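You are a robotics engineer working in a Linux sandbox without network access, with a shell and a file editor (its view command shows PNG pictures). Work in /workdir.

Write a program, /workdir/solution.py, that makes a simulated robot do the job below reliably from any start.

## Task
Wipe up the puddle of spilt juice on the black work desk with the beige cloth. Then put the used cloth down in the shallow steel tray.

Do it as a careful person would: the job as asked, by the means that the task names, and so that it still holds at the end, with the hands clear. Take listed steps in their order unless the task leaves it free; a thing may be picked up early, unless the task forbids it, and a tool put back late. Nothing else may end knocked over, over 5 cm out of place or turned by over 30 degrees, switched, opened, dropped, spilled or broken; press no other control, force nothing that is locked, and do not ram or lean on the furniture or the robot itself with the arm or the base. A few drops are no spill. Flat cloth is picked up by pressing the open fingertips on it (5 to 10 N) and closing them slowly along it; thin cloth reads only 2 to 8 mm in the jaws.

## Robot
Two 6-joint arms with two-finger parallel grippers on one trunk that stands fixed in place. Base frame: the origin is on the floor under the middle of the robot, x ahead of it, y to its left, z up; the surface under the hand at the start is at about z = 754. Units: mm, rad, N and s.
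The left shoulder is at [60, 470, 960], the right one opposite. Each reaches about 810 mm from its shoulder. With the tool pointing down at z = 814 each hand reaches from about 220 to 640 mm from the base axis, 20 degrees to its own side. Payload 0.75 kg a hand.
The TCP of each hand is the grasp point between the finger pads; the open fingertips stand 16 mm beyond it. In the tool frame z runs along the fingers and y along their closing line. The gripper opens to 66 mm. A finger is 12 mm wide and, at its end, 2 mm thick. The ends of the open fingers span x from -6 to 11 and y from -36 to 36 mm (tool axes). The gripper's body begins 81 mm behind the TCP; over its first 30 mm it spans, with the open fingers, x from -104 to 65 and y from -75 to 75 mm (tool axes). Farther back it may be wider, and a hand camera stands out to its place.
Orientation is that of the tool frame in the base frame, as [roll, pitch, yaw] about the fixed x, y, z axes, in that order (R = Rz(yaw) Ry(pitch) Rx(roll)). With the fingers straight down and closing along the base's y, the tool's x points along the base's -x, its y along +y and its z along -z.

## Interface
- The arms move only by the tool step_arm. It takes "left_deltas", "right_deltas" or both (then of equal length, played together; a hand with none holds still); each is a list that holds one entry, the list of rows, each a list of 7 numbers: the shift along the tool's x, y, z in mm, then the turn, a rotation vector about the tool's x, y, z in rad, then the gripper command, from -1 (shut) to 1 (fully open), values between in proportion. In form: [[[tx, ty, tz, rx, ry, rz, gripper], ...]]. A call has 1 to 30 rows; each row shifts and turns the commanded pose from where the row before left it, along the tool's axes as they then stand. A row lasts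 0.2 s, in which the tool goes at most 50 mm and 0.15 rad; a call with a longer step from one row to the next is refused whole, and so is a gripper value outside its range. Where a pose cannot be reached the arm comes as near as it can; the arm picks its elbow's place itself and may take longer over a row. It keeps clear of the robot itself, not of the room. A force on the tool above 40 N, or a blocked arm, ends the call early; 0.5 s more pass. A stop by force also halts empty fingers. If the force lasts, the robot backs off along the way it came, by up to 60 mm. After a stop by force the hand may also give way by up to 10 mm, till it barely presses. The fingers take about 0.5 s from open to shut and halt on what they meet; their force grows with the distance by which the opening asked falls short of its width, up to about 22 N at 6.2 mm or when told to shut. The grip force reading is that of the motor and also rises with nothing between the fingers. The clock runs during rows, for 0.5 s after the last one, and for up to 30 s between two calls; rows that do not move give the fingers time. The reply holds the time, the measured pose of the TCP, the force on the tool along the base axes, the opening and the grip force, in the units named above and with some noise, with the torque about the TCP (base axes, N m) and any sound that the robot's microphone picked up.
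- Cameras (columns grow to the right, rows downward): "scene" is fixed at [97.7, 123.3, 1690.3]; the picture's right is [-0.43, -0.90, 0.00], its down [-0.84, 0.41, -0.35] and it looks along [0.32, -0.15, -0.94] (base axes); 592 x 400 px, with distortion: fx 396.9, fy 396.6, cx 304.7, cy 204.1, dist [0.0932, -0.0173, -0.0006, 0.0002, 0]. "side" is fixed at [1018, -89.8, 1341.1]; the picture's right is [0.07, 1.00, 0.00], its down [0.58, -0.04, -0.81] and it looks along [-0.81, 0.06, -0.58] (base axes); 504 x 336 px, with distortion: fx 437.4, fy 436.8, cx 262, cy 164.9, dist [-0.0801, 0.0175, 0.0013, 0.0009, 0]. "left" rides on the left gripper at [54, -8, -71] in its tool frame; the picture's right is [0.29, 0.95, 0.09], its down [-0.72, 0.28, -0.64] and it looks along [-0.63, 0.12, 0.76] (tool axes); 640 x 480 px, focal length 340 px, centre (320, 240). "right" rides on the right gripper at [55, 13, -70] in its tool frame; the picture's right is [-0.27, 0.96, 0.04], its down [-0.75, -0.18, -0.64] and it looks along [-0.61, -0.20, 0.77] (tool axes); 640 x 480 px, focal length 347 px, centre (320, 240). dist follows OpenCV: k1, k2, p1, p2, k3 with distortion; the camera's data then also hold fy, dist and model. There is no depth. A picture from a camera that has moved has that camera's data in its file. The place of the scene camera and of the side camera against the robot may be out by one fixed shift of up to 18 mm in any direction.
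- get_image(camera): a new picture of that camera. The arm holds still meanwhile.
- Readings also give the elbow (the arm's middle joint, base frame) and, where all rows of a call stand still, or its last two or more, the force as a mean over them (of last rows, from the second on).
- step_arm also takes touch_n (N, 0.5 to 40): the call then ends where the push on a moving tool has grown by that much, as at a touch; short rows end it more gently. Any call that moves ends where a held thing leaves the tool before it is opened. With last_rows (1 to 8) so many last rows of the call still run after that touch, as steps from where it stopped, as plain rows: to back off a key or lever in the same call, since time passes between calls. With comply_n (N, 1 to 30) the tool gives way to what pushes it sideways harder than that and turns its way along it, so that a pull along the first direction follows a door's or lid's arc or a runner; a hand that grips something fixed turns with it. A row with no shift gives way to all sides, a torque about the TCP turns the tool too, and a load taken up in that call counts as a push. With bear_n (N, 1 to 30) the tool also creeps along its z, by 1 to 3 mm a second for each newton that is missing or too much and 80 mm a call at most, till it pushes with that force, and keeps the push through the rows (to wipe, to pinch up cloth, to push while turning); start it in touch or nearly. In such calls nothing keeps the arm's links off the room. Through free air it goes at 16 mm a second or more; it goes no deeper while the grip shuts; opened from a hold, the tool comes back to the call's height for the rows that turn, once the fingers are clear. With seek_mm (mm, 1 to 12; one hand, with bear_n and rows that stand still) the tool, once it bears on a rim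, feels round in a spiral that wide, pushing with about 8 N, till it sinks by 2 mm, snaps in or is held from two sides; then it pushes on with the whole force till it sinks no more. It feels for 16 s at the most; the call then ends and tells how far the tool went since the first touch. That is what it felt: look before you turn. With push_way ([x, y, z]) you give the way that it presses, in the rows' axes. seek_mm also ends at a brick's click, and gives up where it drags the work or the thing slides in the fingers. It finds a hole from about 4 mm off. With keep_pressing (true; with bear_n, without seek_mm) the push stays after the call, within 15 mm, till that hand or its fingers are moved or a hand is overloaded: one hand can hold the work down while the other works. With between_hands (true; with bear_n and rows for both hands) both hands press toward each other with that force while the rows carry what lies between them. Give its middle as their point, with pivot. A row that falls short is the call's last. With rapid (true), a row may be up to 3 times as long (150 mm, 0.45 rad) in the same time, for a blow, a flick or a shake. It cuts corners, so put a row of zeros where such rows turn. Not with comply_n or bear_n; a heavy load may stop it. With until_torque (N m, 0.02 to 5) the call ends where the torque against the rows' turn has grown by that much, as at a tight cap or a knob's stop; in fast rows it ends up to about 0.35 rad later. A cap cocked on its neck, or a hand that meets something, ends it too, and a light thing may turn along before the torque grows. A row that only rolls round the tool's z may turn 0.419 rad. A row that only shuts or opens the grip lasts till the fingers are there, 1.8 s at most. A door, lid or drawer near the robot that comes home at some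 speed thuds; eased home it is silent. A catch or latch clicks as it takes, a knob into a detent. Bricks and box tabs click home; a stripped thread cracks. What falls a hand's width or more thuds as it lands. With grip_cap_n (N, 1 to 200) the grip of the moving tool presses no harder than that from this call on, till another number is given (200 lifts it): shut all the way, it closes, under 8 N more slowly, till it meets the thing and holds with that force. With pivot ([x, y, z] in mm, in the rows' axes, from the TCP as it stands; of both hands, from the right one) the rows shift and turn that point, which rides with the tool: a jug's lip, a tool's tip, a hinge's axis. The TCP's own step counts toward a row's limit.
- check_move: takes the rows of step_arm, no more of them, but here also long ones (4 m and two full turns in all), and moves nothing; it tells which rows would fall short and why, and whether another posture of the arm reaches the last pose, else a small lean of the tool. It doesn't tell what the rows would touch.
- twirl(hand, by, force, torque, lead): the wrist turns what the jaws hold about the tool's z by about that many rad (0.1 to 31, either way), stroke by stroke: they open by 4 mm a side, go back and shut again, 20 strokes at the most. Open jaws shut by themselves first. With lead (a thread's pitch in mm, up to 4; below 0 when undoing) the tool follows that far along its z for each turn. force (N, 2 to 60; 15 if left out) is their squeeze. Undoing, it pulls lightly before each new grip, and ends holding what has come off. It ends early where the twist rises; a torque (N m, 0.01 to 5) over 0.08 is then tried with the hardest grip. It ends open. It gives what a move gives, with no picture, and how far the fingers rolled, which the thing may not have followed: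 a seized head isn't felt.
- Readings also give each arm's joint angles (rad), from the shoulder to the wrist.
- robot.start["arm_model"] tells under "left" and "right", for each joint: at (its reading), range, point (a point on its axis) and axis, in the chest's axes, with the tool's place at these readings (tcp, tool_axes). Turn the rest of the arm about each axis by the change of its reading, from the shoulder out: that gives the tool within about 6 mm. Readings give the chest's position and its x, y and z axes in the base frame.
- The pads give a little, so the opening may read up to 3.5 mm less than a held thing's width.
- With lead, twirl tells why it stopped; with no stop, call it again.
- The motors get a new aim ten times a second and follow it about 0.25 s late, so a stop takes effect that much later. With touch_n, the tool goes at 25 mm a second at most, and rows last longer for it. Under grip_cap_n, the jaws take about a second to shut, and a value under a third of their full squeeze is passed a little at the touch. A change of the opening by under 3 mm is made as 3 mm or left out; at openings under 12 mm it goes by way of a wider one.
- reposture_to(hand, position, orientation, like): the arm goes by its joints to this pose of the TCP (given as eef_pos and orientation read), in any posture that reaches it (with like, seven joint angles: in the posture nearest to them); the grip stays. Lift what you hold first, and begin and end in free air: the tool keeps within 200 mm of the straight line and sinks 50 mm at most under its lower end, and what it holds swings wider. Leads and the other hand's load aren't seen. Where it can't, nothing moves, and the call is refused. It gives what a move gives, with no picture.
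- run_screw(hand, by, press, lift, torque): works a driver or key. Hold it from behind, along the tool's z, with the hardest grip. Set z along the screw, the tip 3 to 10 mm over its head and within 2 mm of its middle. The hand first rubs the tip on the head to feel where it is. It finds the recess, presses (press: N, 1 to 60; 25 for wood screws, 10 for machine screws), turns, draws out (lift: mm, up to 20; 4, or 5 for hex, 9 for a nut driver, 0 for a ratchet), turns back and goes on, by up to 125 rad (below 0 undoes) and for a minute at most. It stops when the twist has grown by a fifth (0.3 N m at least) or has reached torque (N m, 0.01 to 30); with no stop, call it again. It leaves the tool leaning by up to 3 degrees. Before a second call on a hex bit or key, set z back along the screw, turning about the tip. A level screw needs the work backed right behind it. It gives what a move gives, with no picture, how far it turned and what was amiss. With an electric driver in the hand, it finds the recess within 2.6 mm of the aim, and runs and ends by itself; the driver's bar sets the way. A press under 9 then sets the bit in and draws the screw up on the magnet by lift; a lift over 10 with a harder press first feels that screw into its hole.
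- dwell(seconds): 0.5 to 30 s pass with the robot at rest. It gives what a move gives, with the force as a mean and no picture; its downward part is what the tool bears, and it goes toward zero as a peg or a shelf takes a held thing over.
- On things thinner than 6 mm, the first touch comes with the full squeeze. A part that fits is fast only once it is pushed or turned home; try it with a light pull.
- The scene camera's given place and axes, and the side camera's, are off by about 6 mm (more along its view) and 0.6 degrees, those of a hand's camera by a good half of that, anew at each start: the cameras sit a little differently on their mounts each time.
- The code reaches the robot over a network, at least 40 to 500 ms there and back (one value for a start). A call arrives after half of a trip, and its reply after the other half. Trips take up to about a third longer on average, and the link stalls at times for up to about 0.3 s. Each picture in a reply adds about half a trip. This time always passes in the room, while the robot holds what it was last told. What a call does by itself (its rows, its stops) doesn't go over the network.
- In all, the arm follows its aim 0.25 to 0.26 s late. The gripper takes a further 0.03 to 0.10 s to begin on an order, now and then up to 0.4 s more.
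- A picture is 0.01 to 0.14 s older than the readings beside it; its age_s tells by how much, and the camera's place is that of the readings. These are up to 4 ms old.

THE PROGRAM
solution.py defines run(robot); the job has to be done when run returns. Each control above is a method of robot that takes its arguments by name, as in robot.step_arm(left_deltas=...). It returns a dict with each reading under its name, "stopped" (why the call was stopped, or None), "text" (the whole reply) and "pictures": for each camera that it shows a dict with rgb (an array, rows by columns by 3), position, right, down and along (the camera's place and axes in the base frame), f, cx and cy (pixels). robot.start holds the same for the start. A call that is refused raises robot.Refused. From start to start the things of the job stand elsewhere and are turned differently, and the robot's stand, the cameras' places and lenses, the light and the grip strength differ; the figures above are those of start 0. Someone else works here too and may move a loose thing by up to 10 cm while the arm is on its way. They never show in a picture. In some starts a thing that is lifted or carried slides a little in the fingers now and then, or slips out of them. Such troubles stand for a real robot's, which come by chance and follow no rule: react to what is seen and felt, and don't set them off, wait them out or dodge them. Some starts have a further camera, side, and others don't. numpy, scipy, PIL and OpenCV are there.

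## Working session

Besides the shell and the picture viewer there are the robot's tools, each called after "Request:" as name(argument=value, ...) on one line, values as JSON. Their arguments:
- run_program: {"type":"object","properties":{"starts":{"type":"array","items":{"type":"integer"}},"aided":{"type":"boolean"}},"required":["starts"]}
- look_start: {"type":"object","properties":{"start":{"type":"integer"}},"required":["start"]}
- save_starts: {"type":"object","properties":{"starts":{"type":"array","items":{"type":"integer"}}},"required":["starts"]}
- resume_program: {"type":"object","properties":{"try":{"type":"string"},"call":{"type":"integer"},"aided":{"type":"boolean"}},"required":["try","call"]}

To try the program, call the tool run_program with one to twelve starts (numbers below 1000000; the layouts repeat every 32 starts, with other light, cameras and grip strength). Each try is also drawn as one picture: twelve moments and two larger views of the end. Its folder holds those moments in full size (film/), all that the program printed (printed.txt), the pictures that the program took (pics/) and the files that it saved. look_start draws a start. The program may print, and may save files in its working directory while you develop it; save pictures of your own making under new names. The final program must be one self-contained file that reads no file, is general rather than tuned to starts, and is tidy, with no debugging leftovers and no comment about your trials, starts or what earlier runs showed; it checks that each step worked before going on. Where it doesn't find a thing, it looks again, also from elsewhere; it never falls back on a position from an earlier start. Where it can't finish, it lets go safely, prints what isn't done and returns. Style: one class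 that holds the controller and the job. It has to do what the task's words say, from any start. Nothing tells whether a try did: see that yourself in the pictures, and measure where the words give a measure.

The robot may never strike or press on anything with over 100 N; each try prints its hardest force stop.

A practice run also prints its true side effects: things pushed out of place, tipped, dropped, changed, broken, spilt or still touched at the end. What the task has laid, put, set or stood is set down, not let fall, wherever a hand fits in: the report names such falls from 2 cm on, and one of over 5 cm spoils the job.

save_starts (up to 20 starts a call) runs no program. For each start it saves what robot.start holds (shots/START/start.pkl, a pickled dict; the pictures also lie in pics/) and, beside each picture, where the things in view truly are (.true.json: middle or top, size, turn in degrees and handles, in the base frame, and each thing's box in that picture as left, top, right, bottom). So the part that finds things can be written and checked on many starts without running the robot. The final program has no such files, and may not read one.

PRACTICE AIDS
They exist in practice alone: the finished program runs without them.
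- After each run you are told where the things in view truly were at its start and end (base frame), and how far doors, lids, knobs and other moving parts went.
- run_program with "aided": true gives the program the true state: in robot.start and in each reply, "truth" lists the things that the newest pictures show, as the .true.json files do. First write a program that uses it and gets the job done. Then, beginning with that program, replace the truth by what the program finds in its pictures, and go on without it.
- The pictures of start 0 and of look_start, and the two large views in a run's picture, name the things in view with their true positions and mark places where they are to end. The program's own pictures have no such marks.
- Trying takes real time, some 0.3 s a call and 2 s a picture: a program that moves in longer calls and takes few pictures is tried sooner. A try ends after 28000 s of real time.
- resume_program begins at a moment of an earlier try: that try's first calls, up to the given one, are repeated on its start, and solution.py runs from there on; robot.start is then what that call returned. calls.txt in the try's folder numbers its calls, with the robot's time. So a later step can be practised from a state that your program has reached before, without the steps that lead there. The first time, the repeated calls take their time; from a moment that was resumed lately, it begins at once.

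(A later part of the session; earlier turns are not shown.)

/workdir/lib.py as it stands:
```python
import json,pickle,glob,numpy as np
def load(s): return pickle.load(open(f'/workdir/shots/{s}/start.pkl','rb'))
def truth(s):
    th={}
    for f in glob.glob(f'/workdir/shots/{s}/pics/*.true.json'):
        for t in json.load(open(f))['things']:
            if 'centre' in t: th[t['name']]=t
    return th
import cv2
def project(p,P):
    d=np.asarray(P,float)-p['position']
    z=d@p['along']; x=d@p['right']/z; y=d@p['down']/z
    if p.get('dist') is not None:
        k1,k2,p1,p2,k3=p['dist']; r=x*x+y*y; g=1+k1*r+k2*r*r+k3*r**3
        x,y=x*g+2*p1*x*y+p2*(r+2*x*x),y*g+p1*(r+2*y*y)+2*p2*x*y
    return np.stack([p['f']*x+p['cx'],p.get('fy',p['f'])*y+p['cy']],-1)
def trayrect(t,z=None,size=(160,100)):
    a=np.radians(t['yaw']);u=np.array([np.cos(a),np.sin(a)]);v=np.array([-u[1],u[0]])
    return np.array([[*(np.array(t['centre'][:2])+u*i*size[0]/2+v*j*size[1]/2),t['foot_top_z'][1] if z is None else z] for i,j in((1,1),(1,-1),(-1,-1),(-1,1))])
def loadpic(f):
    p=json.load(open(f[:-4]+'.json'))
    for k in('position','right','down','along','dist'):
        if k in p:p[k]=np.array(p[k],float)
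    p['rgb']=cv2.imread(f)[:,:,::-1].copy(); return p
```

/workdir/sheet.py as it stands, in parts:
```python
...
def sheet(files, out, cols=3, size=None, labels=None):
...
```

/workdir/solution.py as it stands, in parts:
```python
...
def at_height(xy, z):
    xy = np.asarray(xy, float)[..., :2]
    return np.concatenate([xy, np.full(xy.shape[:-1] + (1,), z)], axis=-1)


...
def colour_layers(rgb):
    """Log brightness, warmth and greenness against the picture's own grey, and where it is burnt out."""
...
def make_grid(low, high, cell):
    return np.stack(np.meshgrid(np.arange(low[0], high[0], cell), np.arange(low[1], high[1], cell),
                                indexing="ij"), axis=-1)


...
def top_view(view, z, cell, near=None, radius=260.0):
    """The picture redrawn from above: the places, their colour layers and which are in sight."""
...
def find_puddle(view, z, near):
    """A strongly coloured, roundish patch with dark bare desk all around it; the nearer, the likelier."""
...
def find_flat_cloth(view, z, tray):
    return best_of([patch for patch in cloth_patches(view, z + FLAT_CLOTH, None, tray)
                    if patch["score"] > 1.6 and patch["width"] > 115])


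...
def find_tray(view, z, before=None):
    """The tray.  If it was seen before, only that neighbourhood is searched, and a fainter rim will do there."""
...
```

```bash
cd /workdir && cp solution.py /tmp/solution_014.py && cp -r src /tmp/src_014 && ls runs/014_start1028/pics | tr '\n' ' ' | cut -c1-300; cat > verify.py <<'E'
"""verify.py run... : before / after top views of puddle and tray from a final build's pictures -> view/b.png"""
import sys,glob
from lib import loadpic
exec(open('tv.py').read().split("if __name__")[0])
def mk(f):
    v=loadpic(f);v.update(on_hand=False,pivot=v['position'],layers=colour_layers(v['rgb']),hidden=np.zeros(v['rgb'].shape[:2],np.uint8));return v
def crop(v,c,z,gain=False):
    g=make_grid(c-140,c+140,1.4)[:200,:200];im=cv2.remap(v['rgb'][:,:,::-1],project(v,at_height(g,z))[0].astype(np.float32),None,cv2.INTER_CUBIC)
    return np.clip(im*(100/np.median(im)),0,255).astype(np.uint8) if gain else im
def tint(v,p):
    g,l,_=top_view(v,750.,2.5,p['centre'],90.);d=np.linalg.norm(g-p['centre'],axis=-1)
    return l[d<p['radius']-5,1].mean()-np.median(l[(d>50)&(d<75),1])
ims=[];labs=[]
for run in sys.argv[1:]:
    F=sorted(glob.glob(f'runs/{run}/pics/*scene.png'));a,b=mk(F[1]),mk(F[-1])
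    t=find_tray(a,750.);c=find_flat_cloth(a,750.,t)
    if t is None: t=dict(centre=np.array(truth(int(run.split('start')[1])%32)['steel tool tray']['centre'][:2]) if 'steel tool tray' in truth(int(run.split('start')[1])%32) else np.array([241.,216.]))
    p=find_puddle(a,750.,(t['centre']+(c or t)['centre'])/2)
    print(run,'puddle',p['centre'].round(),'tint before %.3f after %.3f'%(tint(a,p),tint(b,p)))
    ims.append(np.hstack([crop(a,p['centre'],750.,1),crop(b,p['centre'],750.,1),crop(b,t['centre'],772.)]));labs.append(run[4:])
sheet(ims,'view/b.png',3,(540,180),labs)
E
python3 verify.py $(ls runs | grep ^014)
```

```text
000_left.json 000_left.png 000_right.json 000_right.png 000_scene.json 000_scene.png 000_side.json 000_side.png 002_scene.json 002_scene.png 003_scene.json 003_scene.png 004_scene.json 004_scene.png 005_scene.json 005_scene.png 010_left.json 010_left.png 018_right.json 018_right.png 024_right.json 0
014_start1024 puddle [ 321. -169.] tint before 0.648 after 0.001
014_start1028 puddle [333. -94.] tint before 0.594 after 0.003
014_start1035 puddle [405. -65.] tint before 0.943 after -0.003
014_start1036 puddle [ 380. -116.] tint before 0.876 after -0.006
014_start1040 puddle [ 413. -112.] tint before 0.867 after 0.001
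014_start1041 puddle [ 407. -101.] tint before 1.076 after -0.000
014_start1042 puddle [332. -72.] tint before 0.811 after -0.003
014_start1043 puddle [432. -42.] tint before 0.784 after -0.004
014_start1049 puddle [ 415. -110.] tint before 0.936 after -0.007
014_start1050 puddle [366. -56.] tint before 0.865 after -0.001
014_start1052 puddle [352. -74.] tint before 0.812 after -0.008
014_start1055 puddle [ 362. -106.] tint before 0.907 after -0.006
```

View /workdir/view/b.png

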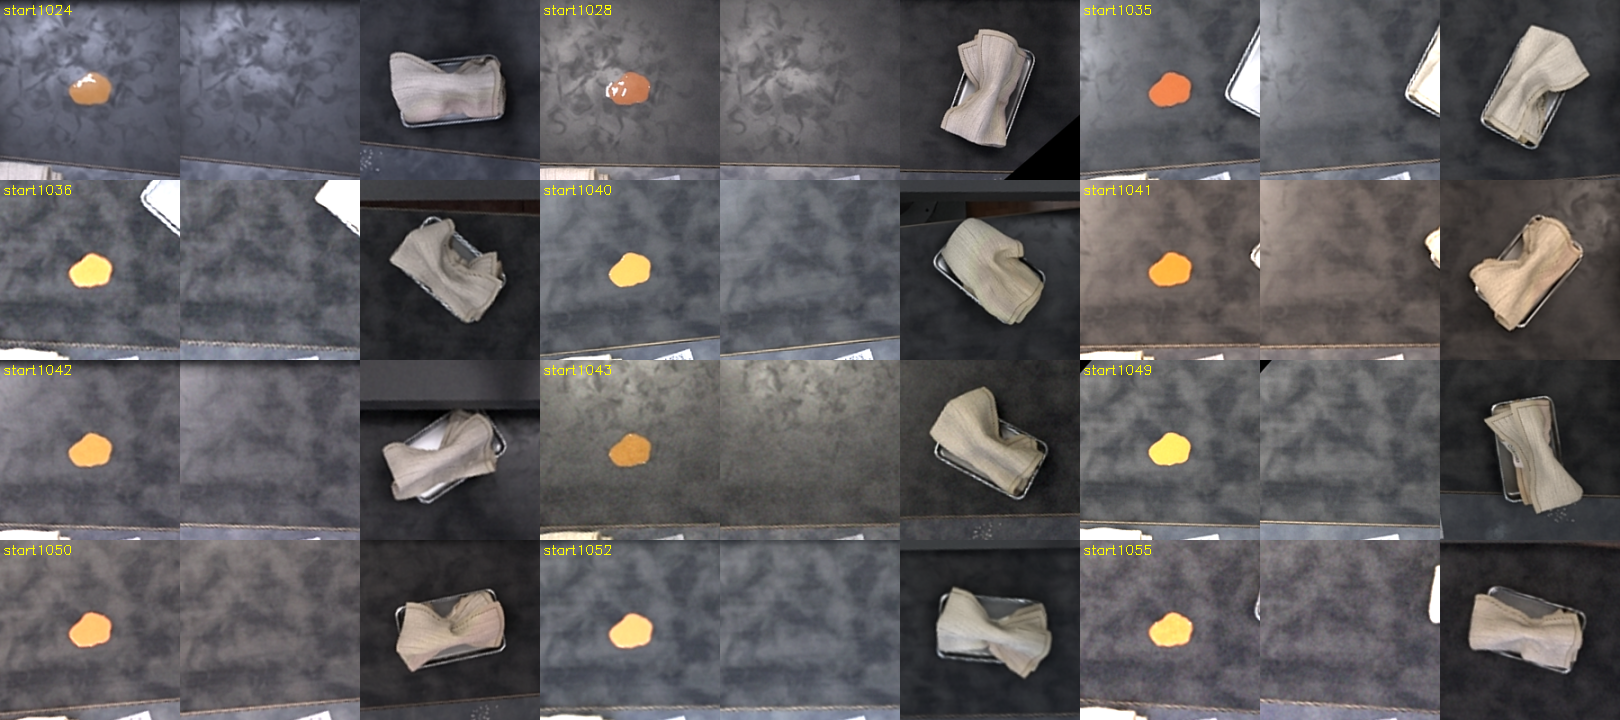

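Request:
run_program(starts=[640001,320034,96067,480101,16134,832167,55208,704233,256266,912301,128334,384367])

```text
start 640001: the program ran to its end; ended at 147 s after 74 calls; force stops 0; side effects: none; picture: runs/015_start640001/film.png
truly, at the start (base frame, mm): beige cloth middle [558.0, -273.0, 757.0], its own corners [[648.0, -196.0, 759.0], [641.0, -210.0, 762.0], [638.0, -234.0, 766.0], [645.0, -195.0, 755.0]], 26% lying open; steel tool tray top [262.0, -15.0, 754.0], turned 87.0 degrees; steel tool tray middle [262.0, -15.0, 760.0], turned 87.0 degrees; nail sticker sheet middle [523.0, -127.0, 751.0], its own corners [[499.0, -172.0, 751.0], [560.0, -164.0, 751.0], [548.0, -82.0, 751.0], [487.0, -91.0, 751.0]], 100% lying open; silver stud pouch middle [611.0, 81.0, 754.0]; black bead pouch middle [615.0, -69.0, 758.0]; empty film wrapper middle [629.0, 22.0, 753.0], its own corners [[592.0, 37.0, 756.0], [591.0, 16.0, 751.0], [665.0, 6.0, 756.0], [668.0, 28.0, 752.0]], 87% lying open; pink bead pouch middle [609.0, 157.0, 754.0]; gold stud pouch middle [643.0, -159.0, 754.0]; pearl bead pouch middle [658.0, -44.0, 754.0]
truly, at the end (base frame, mm): beige cloth middle [260.0, -18.0, 779.0], its own corners [[221.0, 44.0, 762.0], [186.0, 3.0, 776.0], [206.0, 37.0, 780.0], [251.0, 23.0, 758.0]], 16% lying open; steel tool tray top [261.0, -11.0, 754.0], turned 87.0 degrees; practice tile middle [518.0, 572.0, 756.0], turned -9.0 degrees; nail lamp middle [552.0, 733.0, 796.0], turned -93.0 degrees
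The juice is wiped up.
The cloth lies in the tray.

start 320034: the program ran to its end; ended at 147 s after 79 calls; force stops 0; side effects: none; picture: runs/015_start320034/film.png
truly, at the start (base frame, mm): beige cloth middle [-4.0, -1107.0, 765.0], its own corners [[78.0, -1193.0, 768.0], [64.0, -1186.0, 771.0], [39.0, -1185.0, 774.0], [78.0, -1189.0, 764.0]], 26% lying open; steel tool tray top [401.0, -823.0, 763.0], turned -123.0 degrees
truly, at the end (base frame, mm): beige cloth middle [403.0, -828.0, 789.0], its own corners [[379.0, -909.0, 787.0], [431.0, -901.0, 785.0], [394.0, -910.0, 795.0], [383.0, -869.0, 766.0]], 17% lying open; steel tool tray top [401.0, -823.0, 763.0], turned -123.0 degrees; steel tool tray middle [401.0, -823.0, 769.0], turned -123.0 degrees
The juice is wiped up.
The cloth lies in the tray.

start 96067: the program ran to its end; ended at 159 s after 91 calls; force stops 0; side effects: none; picture: runs/015_start96067/film.png
truly, at the start (base frame, mm): beige cloth middle [625.0, -162.0, 751.0], its own corners [[709.0, -78.0, 753.0], [702.0, -92.0, 756.0], [702.0, -117.0, 760.0], [705.0, -78.0, 750.0]], 26% lying open; steel tool tray top [381.0, 178.0, 749.0], turned -35.0 degrees; steel tool tray middle [381.0, 178.0, 754.0], turned -35.0 degrees; nail sticker sheet middle [579.0, -20.0, 746.0], its own corners [[558.0, -67.0, 746.0], [618.0, -53.0, 746.0], [600.0, 27.0, 746.0], [540.0, 13.0, 746.0]], 100% lying open; gold stud pouch middle [701.0, -42.0, 749.0]; silver stud pouch middle [649.0, 195.0, 748.0]; black bead pouch middle [666.0, 46.0, 752.0]; empty film wrapper middle [672.0, 137.0, 748.0], its own corners [[634.0, 150.0, 750.0], [634.0, 128.0, 746.0], [709.0, 124.0, 750.0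], [710.0, 147.0, 746.0]], 87% lying open; pink bead pouch middle [641.0, 270.0, 749.0]
truly, at the end (base frame, mm): beige cloth middle [381.0, 177.0, 773.0], its own corners [[345.0, 167.0, 751.0], [293.0, 176.0, 773.0], [296.0, 210.0, 776.0], [355.0, 192.0, 752.0]], 15% lying open; steel tool tray top [381.0, 178.0, 749.0], turned -35.0 degrees; practice tile middle [461.0, 665.0, 750.0], turned 44.0 degrees; practice tile middle [321.0, -782.0, 750.0], turned -80.0 degrees; steel tool tray middle [381.0, 178.0, 754.0], turned -35.0 degrees; practice tile middle [247.0, -789.0, 750.0], turned -93.0 degrees
The juice is wiped up.
The cloth lies in the tray.

start 480101: the program ran to its end; ended at 178 s after 97 calls; force stops 0; side effects: none; picture: runs/015_start480101/film.png
truly, at the start (base frame, mm): 
truly, at the end (base frame, mm): beige cloth middle [252.0, 277.0, 780.0], its own corners [[239.0, 345.0, 763.0], [208.0, 316.0, 754.0], [219.0, 358.0, 785.0], [241.0, 333.0, 762.0]], 13% lying open; steel tool tray top [252.0, 287.0, 751.0], turned 89.0 degrees; steel tool tray middle [252.0, 287.0, 757.0], turned 89.0 degrees; practice tile middle [336.0, -743.0, 753.0], turned -78.0 degrees; practice tile middle [476.0, 716.0, 753.0], turned -26.0 degrees
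The juice is wiped up.
The cloth lies in the tray.

start 16134: the program ran to its end; ended at 175 s after 94 calls; force stops 0; side effects: none; picture: runs/015_start16134/film.png
truly, at the start (base frame, mm): beige cloth middle [617.0, -120.0, 762.0], its own corners [[698.0, -32.0, 765.0], [692.0, -47.0, 767.0], [692.0, -72.0, 771.0], [694.0, -32.0, 761.0]], 26% lying open; steel tool tray top [282.0, 261.0, 760.0], turned -153.0 degrees; steel tool tray middle [282.0, 261.0, 765.0], turned -153.0 degrees; pink bead pouch middle [615.0, 313.0, 760.0]; silver stud pouch middle [626.0, 238.0, 760.0]; empty film wrapper middle [651.0, 182.0, 759.0], its own corners [[613.0, 192.0, 761.0], [614.0, 171.0, 757.0], [689.0, 170.0, 761.0], [689.0, 193.0, 757.0]], 87% lying open; nail sticker sheet middle [565.0, 20.0, 757.0], its own corners [[546.0, -27.0, 757.0], [606.0, -11.0, 757.0], [584.0, 68.0, 757.0], [525.0, 52.0, 757.0]], 100% lying open; black bead pouch middle [649.0, 90.0, 763.0]; pearl bead pouch middle [689.0, 120.0, 760.0]; clear box lid middle [659.0, 503.0, 763.0], turned -100.0 degrees; gold stud pouch middle [687.0, 4.0, 760.0]
truly, at the end (base frame, mm): beige cloth middle [288.0, 268.0, 788.0], its own corners [[242.0, 223.0, 762.0], [274.0, 207.0, 764.0], [238.0, 201.0, 781.0], [258.0, 232.0, 762.0]], 14% lying open; steel tool tray top [282.0, 261.0, 760.0], turned -153.0 degrees; steel tool tray middle [282.0, 261.0, 765.0], turned -153.0 degrees; practice tile middle [339.0, -751.0, 761.0], turned -78.0 degrees; practice tile middle [265.0, -762.0, 761.0], turned -91.0 degrees; pink bead pouch middle [615.0, 313.0, 760.0]
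truly, parts that move: surface spray bottle trigger turns from 0 (shut) to 20 (open) degrees: -0 at the start, -0 to -0 on the way, -0 at the end
The juice is wiped up.
The cloth lies in the tray.

start 832167: the program ran to its end; ended at 151 s after 93 calls; force stops 0; side effects: none; picture: runs/015_start832167/film.png
truly, at the start (base frame, mm): beige cloth middle [568.0, -126.0, 756.0], its own corners [[645.0, -36.0, 758.0], [639.0, -51.0, 761.0], [641.0, -76.0, 765.0], [641.0, -36.0, 754.0]], 26% lying open; steel tool tray top [308.0, 264.0, 753.0], turned -38.0 degrees; steel tool tray middle [308.0, 264.0, 759.0], turned -38.0 degrees; nail sticker sheet middle [511.0, 12.0, 750.0], its own corners [[493.0, -36.0, 750.0], [553.0, -18.0, 750.0], [529.0, 60.0, 750.0], [469.0, 42.0, 750.0]], 100% lying open; silver stud pouch middle [565.0, 232.0, 753.0]; pink bead pouch middle [551.0, 306.0, 753.0]; empty film wrapper middle [592.0, 176.0, 752.0], its own corners [[553.0, 185.0, 755.0], [555.0, 164.0, 750.0], [630.0, 166.0, 755.0], [629.0, 188.0, 751.0]], 87% lying open; gold stud pouch middle [634.0, -1.0, 753.0]; black bead pouch middle [593.0, 84.0, 757.0]; pearl bead pouch middle [631.0, 115.0, 753.0]
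truly, at the end (base frame, mm): beige cloth middle [311.0, 264.0, 780.0], its own corners [[243.0, 303.0, 759.0], [230.0, 269.0, 756.0], [230.0, 289.0, 788.0], [264.0, 278.0, 762.0]], 16% lying open; steel tool tray top [308.0, 264.0, 753.0], turned -38.0 degrees; steel tool tray middle [308.0, 264.0, 759.0], turned -38.0 degrees; practice tile middle [310.0, -767.0, 755.0], turned -76.0 degrees; pink bead pouch middle [551.0, 306.0, 753.0]; practice tile middle [236.0, -780.0, 755.0], turned -89.0 degrees; clear box lid middle [605.0, 465.0, 756.0], turned -91.0 degrees
The juice is wiped up.
The cloth lies in the tray.

start 55208: the program ran to its end; ended at 163 s after 92 calls; force stops 0; side effects: none; picture: runs/015_start55208/film.png
truly, at the start (base frame, mm): beige cloth middle [628.0, -114.0, 763.0], its own corners [[708.0, -26.0, 765.0], [702.0, -41.0, 768.0], [702.0, -66.0, 772.0], [704.0, -26.0, 761.0]], 26% lying open; steel tool tray top [401.0, 152.0, 760.0], turned -176.0 degrees; steel tool tray middle [401.0, 152.0, 766.0], turned -176.0 degrees; nail sticker sheet middle [575.0, 27.0, 757.0], its own corners [[556.0, -21.0, 757.0], [616.0, -5.0, 757.0], [595.0, 74.0, 757.0], [535.0, 58.0, 757.0]], 100% lying open; black bead pouch middle [659.0, 96.0, 764.0]; silver stud pouch middle [636.0, 245.0, 760.0]; empty film wrapper middle [661.0, 188.0, 759.0], its own corners [[623.0, 198.0, 762.0], [624.0, 177.0, 757.0], [699.0, 176.0, 762.0], [699.0, 199.0, 758.0]], 87% lying open; pink bead pouch middle [625.0, 319.0, 760.0]; pearl bead pouch middle [699.0, 126.0, 760.0]; gold stud pouch middle [698.0, 10.0, 760.0]
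truly, at the end (base frame, mm): beige cloth middle [402.0, 147.0, 785.0], its own corners [[340.0, 140.0, 768.0], [349.0, 109.0, 763.0], [324.0, 115.0, 797.0], [368.0, 138.0, 763.0]], 17% lying open; steel tool tray top [401.0, 152.0, 760.0], turned -176.0 degrees; practice tile middle [275.0, -756.0, 762.0], turned -91.0 degrees; practice tile middle [355.0, -766.0, 762.0], turned -105.0 degrees; steel tool tray middle [401.0, 152.0, 766.0], turned -176.0 degrees; gel brush middle [157.0, -813.0, 761.0], turned -82.0 degrees
The juice is wiped up.
The cloth lies in the tray.

start 704233: the program ran to its end; ended at 194 s after 98 calls; force stops 0; side effects: none; picture: runs/015_start704233/film.png
truly, at the start (base frame, mm): beige cloth middle [568.0, -251.0, 763.0], its own corners [[661.0, -178.0, 765.0], [653.0, -191.0, 768.0], [649.0, -215.0, 772.0], [658.0, -177.0, 761.0]], 26% lying open; steel tool tray top [310.0, 257.0, 760.0], turned 172.0 degrees; steel tool tray middle [310.0, 257.0, 766.0], turned 172.0 degrees; nail sticker sheet middle [539.0, -104.0, 757.0], its own corners [[512.0, -148.0, 757.0], [574.0, -142.0, 757.0], [566.0, -60.0, 757.0], [504.0, -66.0, 757.0]], 100% lying open; silver stud pouch middle [635.0, 101.0, 760.0]; pink bead pouch middle [636.0, 177.0, 760.0]; black bead pouch middle [633.0, -49.0, 764.0]; empty film wrapper middle [650.0, 41.0, 759.0], its own corners [[614.0, 58.0, 762.0], [612.0, 36.0, 757.0], [686.0, 24.0, 762.0], [689.0, 46.0, 758.0]], 87% lying open; gold stud pouch middle [657.0, -140.0, 760.0]
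truly, at the end (base frame, mm): beige cloth middle [309.0, 257.0, 784.0], its own corners [[254.0, 242.0, 763.0], [250.0, 213.0, 781.0], [236.0, 234.0, 774.0], [267.0, 250.0, 765.0]], 16% lying open; steel tool tray top [310.0, 257.0, 760.0], turned 172.0 degrees; steel tool tray middle [310.0, 257.0, 766.0], turned 172.0 degrees; practice tile middle [518.0, 557.0, 762.0], turned 22.0 degrees
The juice is wiped up.
The cloth lies in the tray.

start 256266: the program ran to its end; ended at 165 s after 95 calls; force stops 0; side effects: none; picture: runs/015_start256266/film.png
truly, at the start (base frame, mm): beige cloth middle [586.0, -219.0, 757.0], its own corners [[677.0, -142.0, 759.0], [669.0, -156.0, 762.0], [667.0, -180.0, 766.0], [673.0, -141.0, 755.0]], 26% lying open; steel tool tray top [402.0, 140.0, 754.0], turned -70.0 degrees; steel tool tray middle [402.0, 140.0, 760.0], turned -70.0 degrees; nail sticker sheet middle [552.0, -73.0, 751.0], its own corners [[527.0, -118.0, 751.0], [588.0, -110.0, 751.0], [577.0, -28.0, 751.0], [516.0, -37.0, 751.0]], 100% lying open; silver stud pouch middle [640.0, 135.0, 754.0]; black bead pouch middle [644.0, -15.0, 758.0]; empty film wrapper middle [657.0, 76.0, 753.0], its own corners [[620.0, 91.0, 756.0], [619.0, 70.0, 751.0], [694.0, 60.0, 756.0], [696.0, 82.0, 752.0]], 87% lying open; pink bead pouch middle [638.0, 211.0, 754.0]; pearl bead pouch middle [687.0, 10.0, 754.0]; gold stud pouch middle [671.0, -105.0, 754.0]
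truly, at the end (base frame, mm): beige cloth middle [406.0, 139.0, 781.0], its own corners [[350.0, 205.0, 781.0], [340.0, 181.0, 757.0], [348.0, 201.0, 782.0], [384.0, 184.0, 760.0]], 13% lying open; steel tool tray top [402.0, 140.0, 754.0], turned -70.0 degrees; practice tile middle [232.0, -811.0, 756.0], turned -85.0 degrees; steel tool tray middle [402.0, 140.0, 760.0], turned -70.0 degrees
The juice is wiped up.
The cloth lies in the tray.

start 912301: the program ran to its end; ended at 162 s after 91 calls; force stops 0; side effects: none; picture: runs/015_start912301/film.png
truly, at the start (base frame, mm): beige cloth middle [646.0, -126.0, 760.0], its own corners [[728.0, -41.0, 763.0], [722.0, -55.0, 765.0], [722.0, -80.0, 769.0], [725.0, -40.0, 759.0]], 26% lying open; steel tool tray top [432.0, 159.0, 758.0], turned -3.0 degrees; steel tool tray middle [432.0, 159.0, 763.0], turned -3.0 degrees; nail sticker sheet middle [597.0, 16.0, 755.0], its own corners [[577.0, -32.0, 755.0], [637.0, -17.0, 755.0], [618.0, 63.0, 755.0], [557.0, 48.0, 755.0]], 100% lying open; silver stud pouch middle [664.0, 232.0, 758.0]; pink bead pouch middle [654.0, 307.0, 758.0]; empty film wrapper middle [687.0, 175.0, 757.0], its own corners [[649.0, 186.0, 759.0], [650.0, 164.0, 755.0], [725.0, 162.0, 759.0], [725.0, 184.0, 755.0]], 87% lying open; black bead pouch middle [683.0, 83.0, 761.0]; gold stud pouch middle [719.0, -4.0, 758.0]; pearl bead pouch middle [723.0, 112.0, 758.0]
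truly, at the end (base frame, mm): beige cloth middle [437.0, 160.0, 786.0], its own corners [[394.0, 136.0, 765.0], [400.0, 106.0, 782.0], [357.0, 131.0, 781.0], [397.0, 152.0, 762.0]], 14% lying open; steel tool tray top [432.0, 159.0, 758.0], turned -3.0 degrees; practice tile middle [489.0, 665.0, 759.0], turned 37.0 degrees; practice tile middle [277.0, -759.0, 759.0], turned -92.0 degrees; practice tile middle [364.0, -776.0, 759.0], turned -55.0 degrees; steel tool tray middle [432.0, 159.0, 763.0], turned -3.0 degrees
The juice is wiped up.
The cloth lies in the tray.

start 128334: the program ran to its end; ended at 184 s after 91 calls; force stops 0; side effects: none; picture: runs/015_start128334/film.png
truly, at the start (base frame, mm): beige cloth middle [657.0, -138.0, 760.0], its own corners [[734.0, -48.0, 762.0], [729.0, -63.0, 765.0], [730.0, -88.0, 769.0], [731.0, -48.0, 758.0]], 26% lying open; steel tool tray top [354.0, 177.0, 757.0], turned 155.0 degrees; steel tool tray middle [354.0, 177.0, 763.0], turned 155.0 degrees; nail sticker sheet middle [600.0, 0.0, 755.0], its own corners [[583.0, -48.0, 754.0], [642.0, -30.0, 754.0], [618.0, 49.0, 754.0], [559.0, 31.0, 754.0]], 100% lying open; silver stud pouch middle [654.0, 220.0, 757.0]; pink bead pouch middle [641.0, 294.0, 757.0]; empty film wrapper middle [681.0, 164.0, 756.0], its own corners [[642.0, 174.0, 759.0], [645.0, 152.0, 754.0], [719.0, 154.0, 759.0], [719.0, 176.0, 755.0]], 87% lying open; black bead pouch middle [682.0, 72.0, 761.0]
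truly, at the end (base frame, mm): beige cloth middle [359.0, 178.0, 782.0], its own corners [[261.0, 168.0, 784.0], [274.0, 175.0, 774.0], [267.0, 197.0, 787.0], [296.0, 164.0, 760.0]], 16% lying open; steel tool tray top [354.0, 177.0, 757.0], turned 155.0 degrees; practice tile middle [427.0, 660.0, 759.0], turned -23.0 degrees; steel tool tray middle [354.0, 177.0, 763.0], turned 155.0 degrees; practice tile middle [325.0, -791.0, 759.0], turned -89.0 degrees; practice tile middle [466.0, -783.0, 759.0], turned -40.0 degrees
The juice is wiped up.
The cloth lies in the tray.

start 384367: the program ran to its end; ended at 156 s after 95 calls; force stops 0; side effects: none; picture: runs/015_start384367/film.png
truly, at the start (base frame, mm): beige cloth middle [609.0, -229.0, 761.0], its own corners [[698.0, -151.0, 763.0], [691.0, -165.0, 766.0], [689.0, -190.0, 770.0], [695.0, -150.0, 760.0]], 26% lying open; steel tool tray top [468.0, 216.0, 759.0], turned 93.0 degrees; steel tool tray middle [468.0, 216.0, 764.0], turned 93.0 degrees; nail sticker sheet middle [573.0, -84.0, 756.0], its own corners [[549.0, -129.0, 755.0], [610.0, -119.0, 755.0], [598.0, -38.0, 755.0], [536.0, -48.0, 755.0]], 100% lying open; gold stud pouch middle [693.0, -114.0, 759.0]; silver stud pouch middle [659.0, 126.0, 758.0]; pink bead pouch middle [656.0, 201.0, 758.0]; empty film wrapper middle [677.0, 67.0, 758.0], its own corners [[640.0, 82.0, 760.0], [639.0, 60.0, 755.0], [713.0, 51.0, 760.0], [716.0, 73.0, 756.0]], 87% lying open; black bead pouch middle [664.0, -24.0, 762.0]; pearl bead pouch middle [707.0, 1.0, 758.0]; clear box lid middle [693.0, 382.0, 761.0], turned -64.0 degrees
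truly, at the end (base frame, mm): beige cloth middle [465.0, 221.0, 784.0], its own corners [[463.0, 291.0, 771.0], [431.0, 280.0, 761.0], [434.0, 304.0, 783.0], [463.0, 264.0, 765.0]], 15% lying open; steel tool tray top [468.0, 216.0, 759.0], turned 93.0 degrees; steel tool tray middle [468.0, 216.0, 764.0], turned 93.0 degrees; practice tile middle [260.0, -824.0, 760.0], turned -84.0 degrees
The juice is wiped up.
The cloth lies in the tray.
```

```bash
cd /workdir && cmp solution.py /tmp/solution_014.py && echo same && ls runs | grep ^015 && python3 verify.py $(ls runs | grep ^015) | cut -c1-220 | head -40
```

```text
same
015_start128334
015_start16134
015_start256266
015_start320034
015_start384367
015_start480101
015_start55208
015_start640001
015_start704233
015_start832167
015_start912301
015_start96067
015_start128334 puddle [436. -74.] tint before 0.728 after 0.002
015_start16134 puddle [391. -33.] tint before 0.728 after -0.002
015_start256266 puddle [372. -99.] tint before 0.842 after -0.003
015_start320034 puddle [  88. -882.] tint before 0.937 after 0.002
015_start384367 puddle [ 420. -116.] tint before 0.733 after -0.001
015_start480101 puddle [384. -35.] tint before 0.765 after -0.006
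015_start55208 puddle [410. -22.] tint before 0.875 after -0.007
015_start640001 puddle [ 349. -162.] tint before 0.964 after -0.007
015_start704233 puddle [ 364. -142.] tint before 0.907 after -0.002
015_start832167 puddle [336. -47.] tint before 0.985 after -0.008
015_start912301 puddle [433. -39.] tint before 0.891 after 0.002
015_start96067 puddle [399. -77.] tint before 0.784 after -0.004
```

View /workdir/view/b.png

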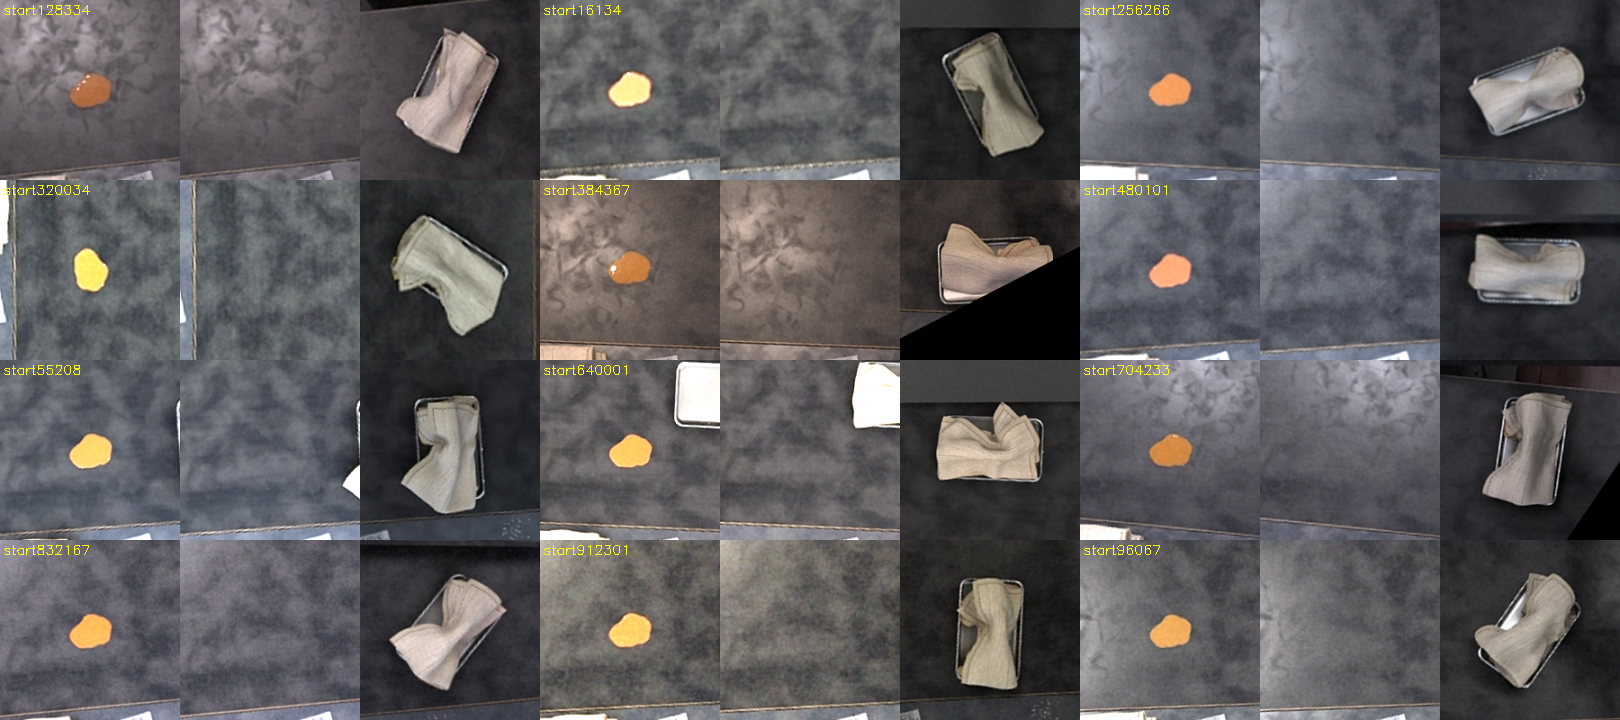

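```bash
cd /workdir && cat verify.py && ls runs/015_start320034 runs/015_start320034/pics | head -80 && cat runs/015_start320034/printed.txt | head
```

```text
"""verify.py run... : before / after top views of puddle and tray from a final build's pictures -> view/b.png"""
import sys,glob
from lib import loadpic
exec(open('tv.py').read().split("if __name__")[0])
def mk(f):
    v=loadpic(f);v.update(on_hand=False,pivot=v['position'],layers=colour_layers(v['rgb']),hidden=np.zeros(v['rgb'].shape[:2],np.uint8));return v
def crop(v,c,z,gain=False):
    g=make_grid(c-140,c+140,1.4)[:200,:200];im=cv2.remap(v['rgb'][:,:,::-1],project(v,at_height(g,z))[0].astype(np.float32),None,cv2.INTER_CUBIC)
    return np.clip(im*(100/np.median(im)),0,255).astype(np.uint8) if gain else im
def tint(v,p):
    g,l,_=top_view(v,750.,2.5,p['centre'],90.);d=np.linalg.norm(g-p['centre'],axis=-1)
    return l[d<p['radius']-5,1].mean()-np.median(l[(d>50)&(d<75),1])
ims=[];labs=[]
for run in sys.argv[1:]:
    F=sorted(glob.glob(f'runs/{run}/pics/*scene.png'));a,b=mk(F[1]),mk(F[-1])
    t=find_tray(a,750.);c=find_flat_cloth(a,750.,t)
    if t is None: t=dict(centre=np.array(truth(int(run.split('start')[1])%32)['steel tool tray']['centre'][:2]) if 'steel tool tray' in truth(int(run.split('start')[1])%32) else np.array([241.,216.]))
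    p=find_puddle(a,750.,(t['centre']+(c or t)['centre'])/2)
    print(run,'puddle',p['centre'].round(),'tint before %.3f after %.3f'%(tint(a,p),tint(b,p)))
    ims.append(np.hstack([crop(a,p['centre'],750.,1),crop(b,p['centre'],750.,1),crop(b,t['centre'],772.)]));labs.append(run[4:])
sheet(ims,'view/b.png',3,(540,180),labs)
runs/015_start320034:
calls.txt
film
film.png
pics
printed.txt
solution.py

runs/015_start320034/pics:
000_left.json
000_left.png
000_right.json
000_right.png
000_scene.json
000_scene.png
000_side.json
000_side.png
002_scene.json
002_scene.png
003_scene.json
003_scene.png
004_scene.json
004_scene.png
005_scene.json
005_scene.png
010_right.json
010_right.png
016_right.json
016_right.png
021_right.json
021_right.png
027_right.json
027_right.png
040_scene.json
040_scene.png
062_scene.json
062_scene.png
063_scene.json
063_scene.png
084_scene.json
084_scene.png
086_scene.json
086_scene.png
087_scene.json
087_scene.png
089_scene.json
089_scene.png
096_scene.json
096_scene.png
097_scene.json
097_scene.png
The juice is wiped up.
The cloth lies in the tray.
```

```bash
cd /workdir && python3 -c "
import os
S=[200020,300021,400022,500023,600024,700027,800029,900030,77761,150033,271828,314159]
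used={int(d.split('start')[1].split('_')[0]) for d in os.listdir('runs') if 'start' in d}
print([(s,s%32,s in used) for s in S])"
```

```text
[(200020, 20, False), (300021, 21, False), (400022, 22, False), (500023, 23, False), (600024, 24, False), (700027, 27, False), (800029, 29, False), (900030, 30, False), (77761, 1, False), (150033, 17, False), (271828, 20, False), (314159, 15, False)]
```

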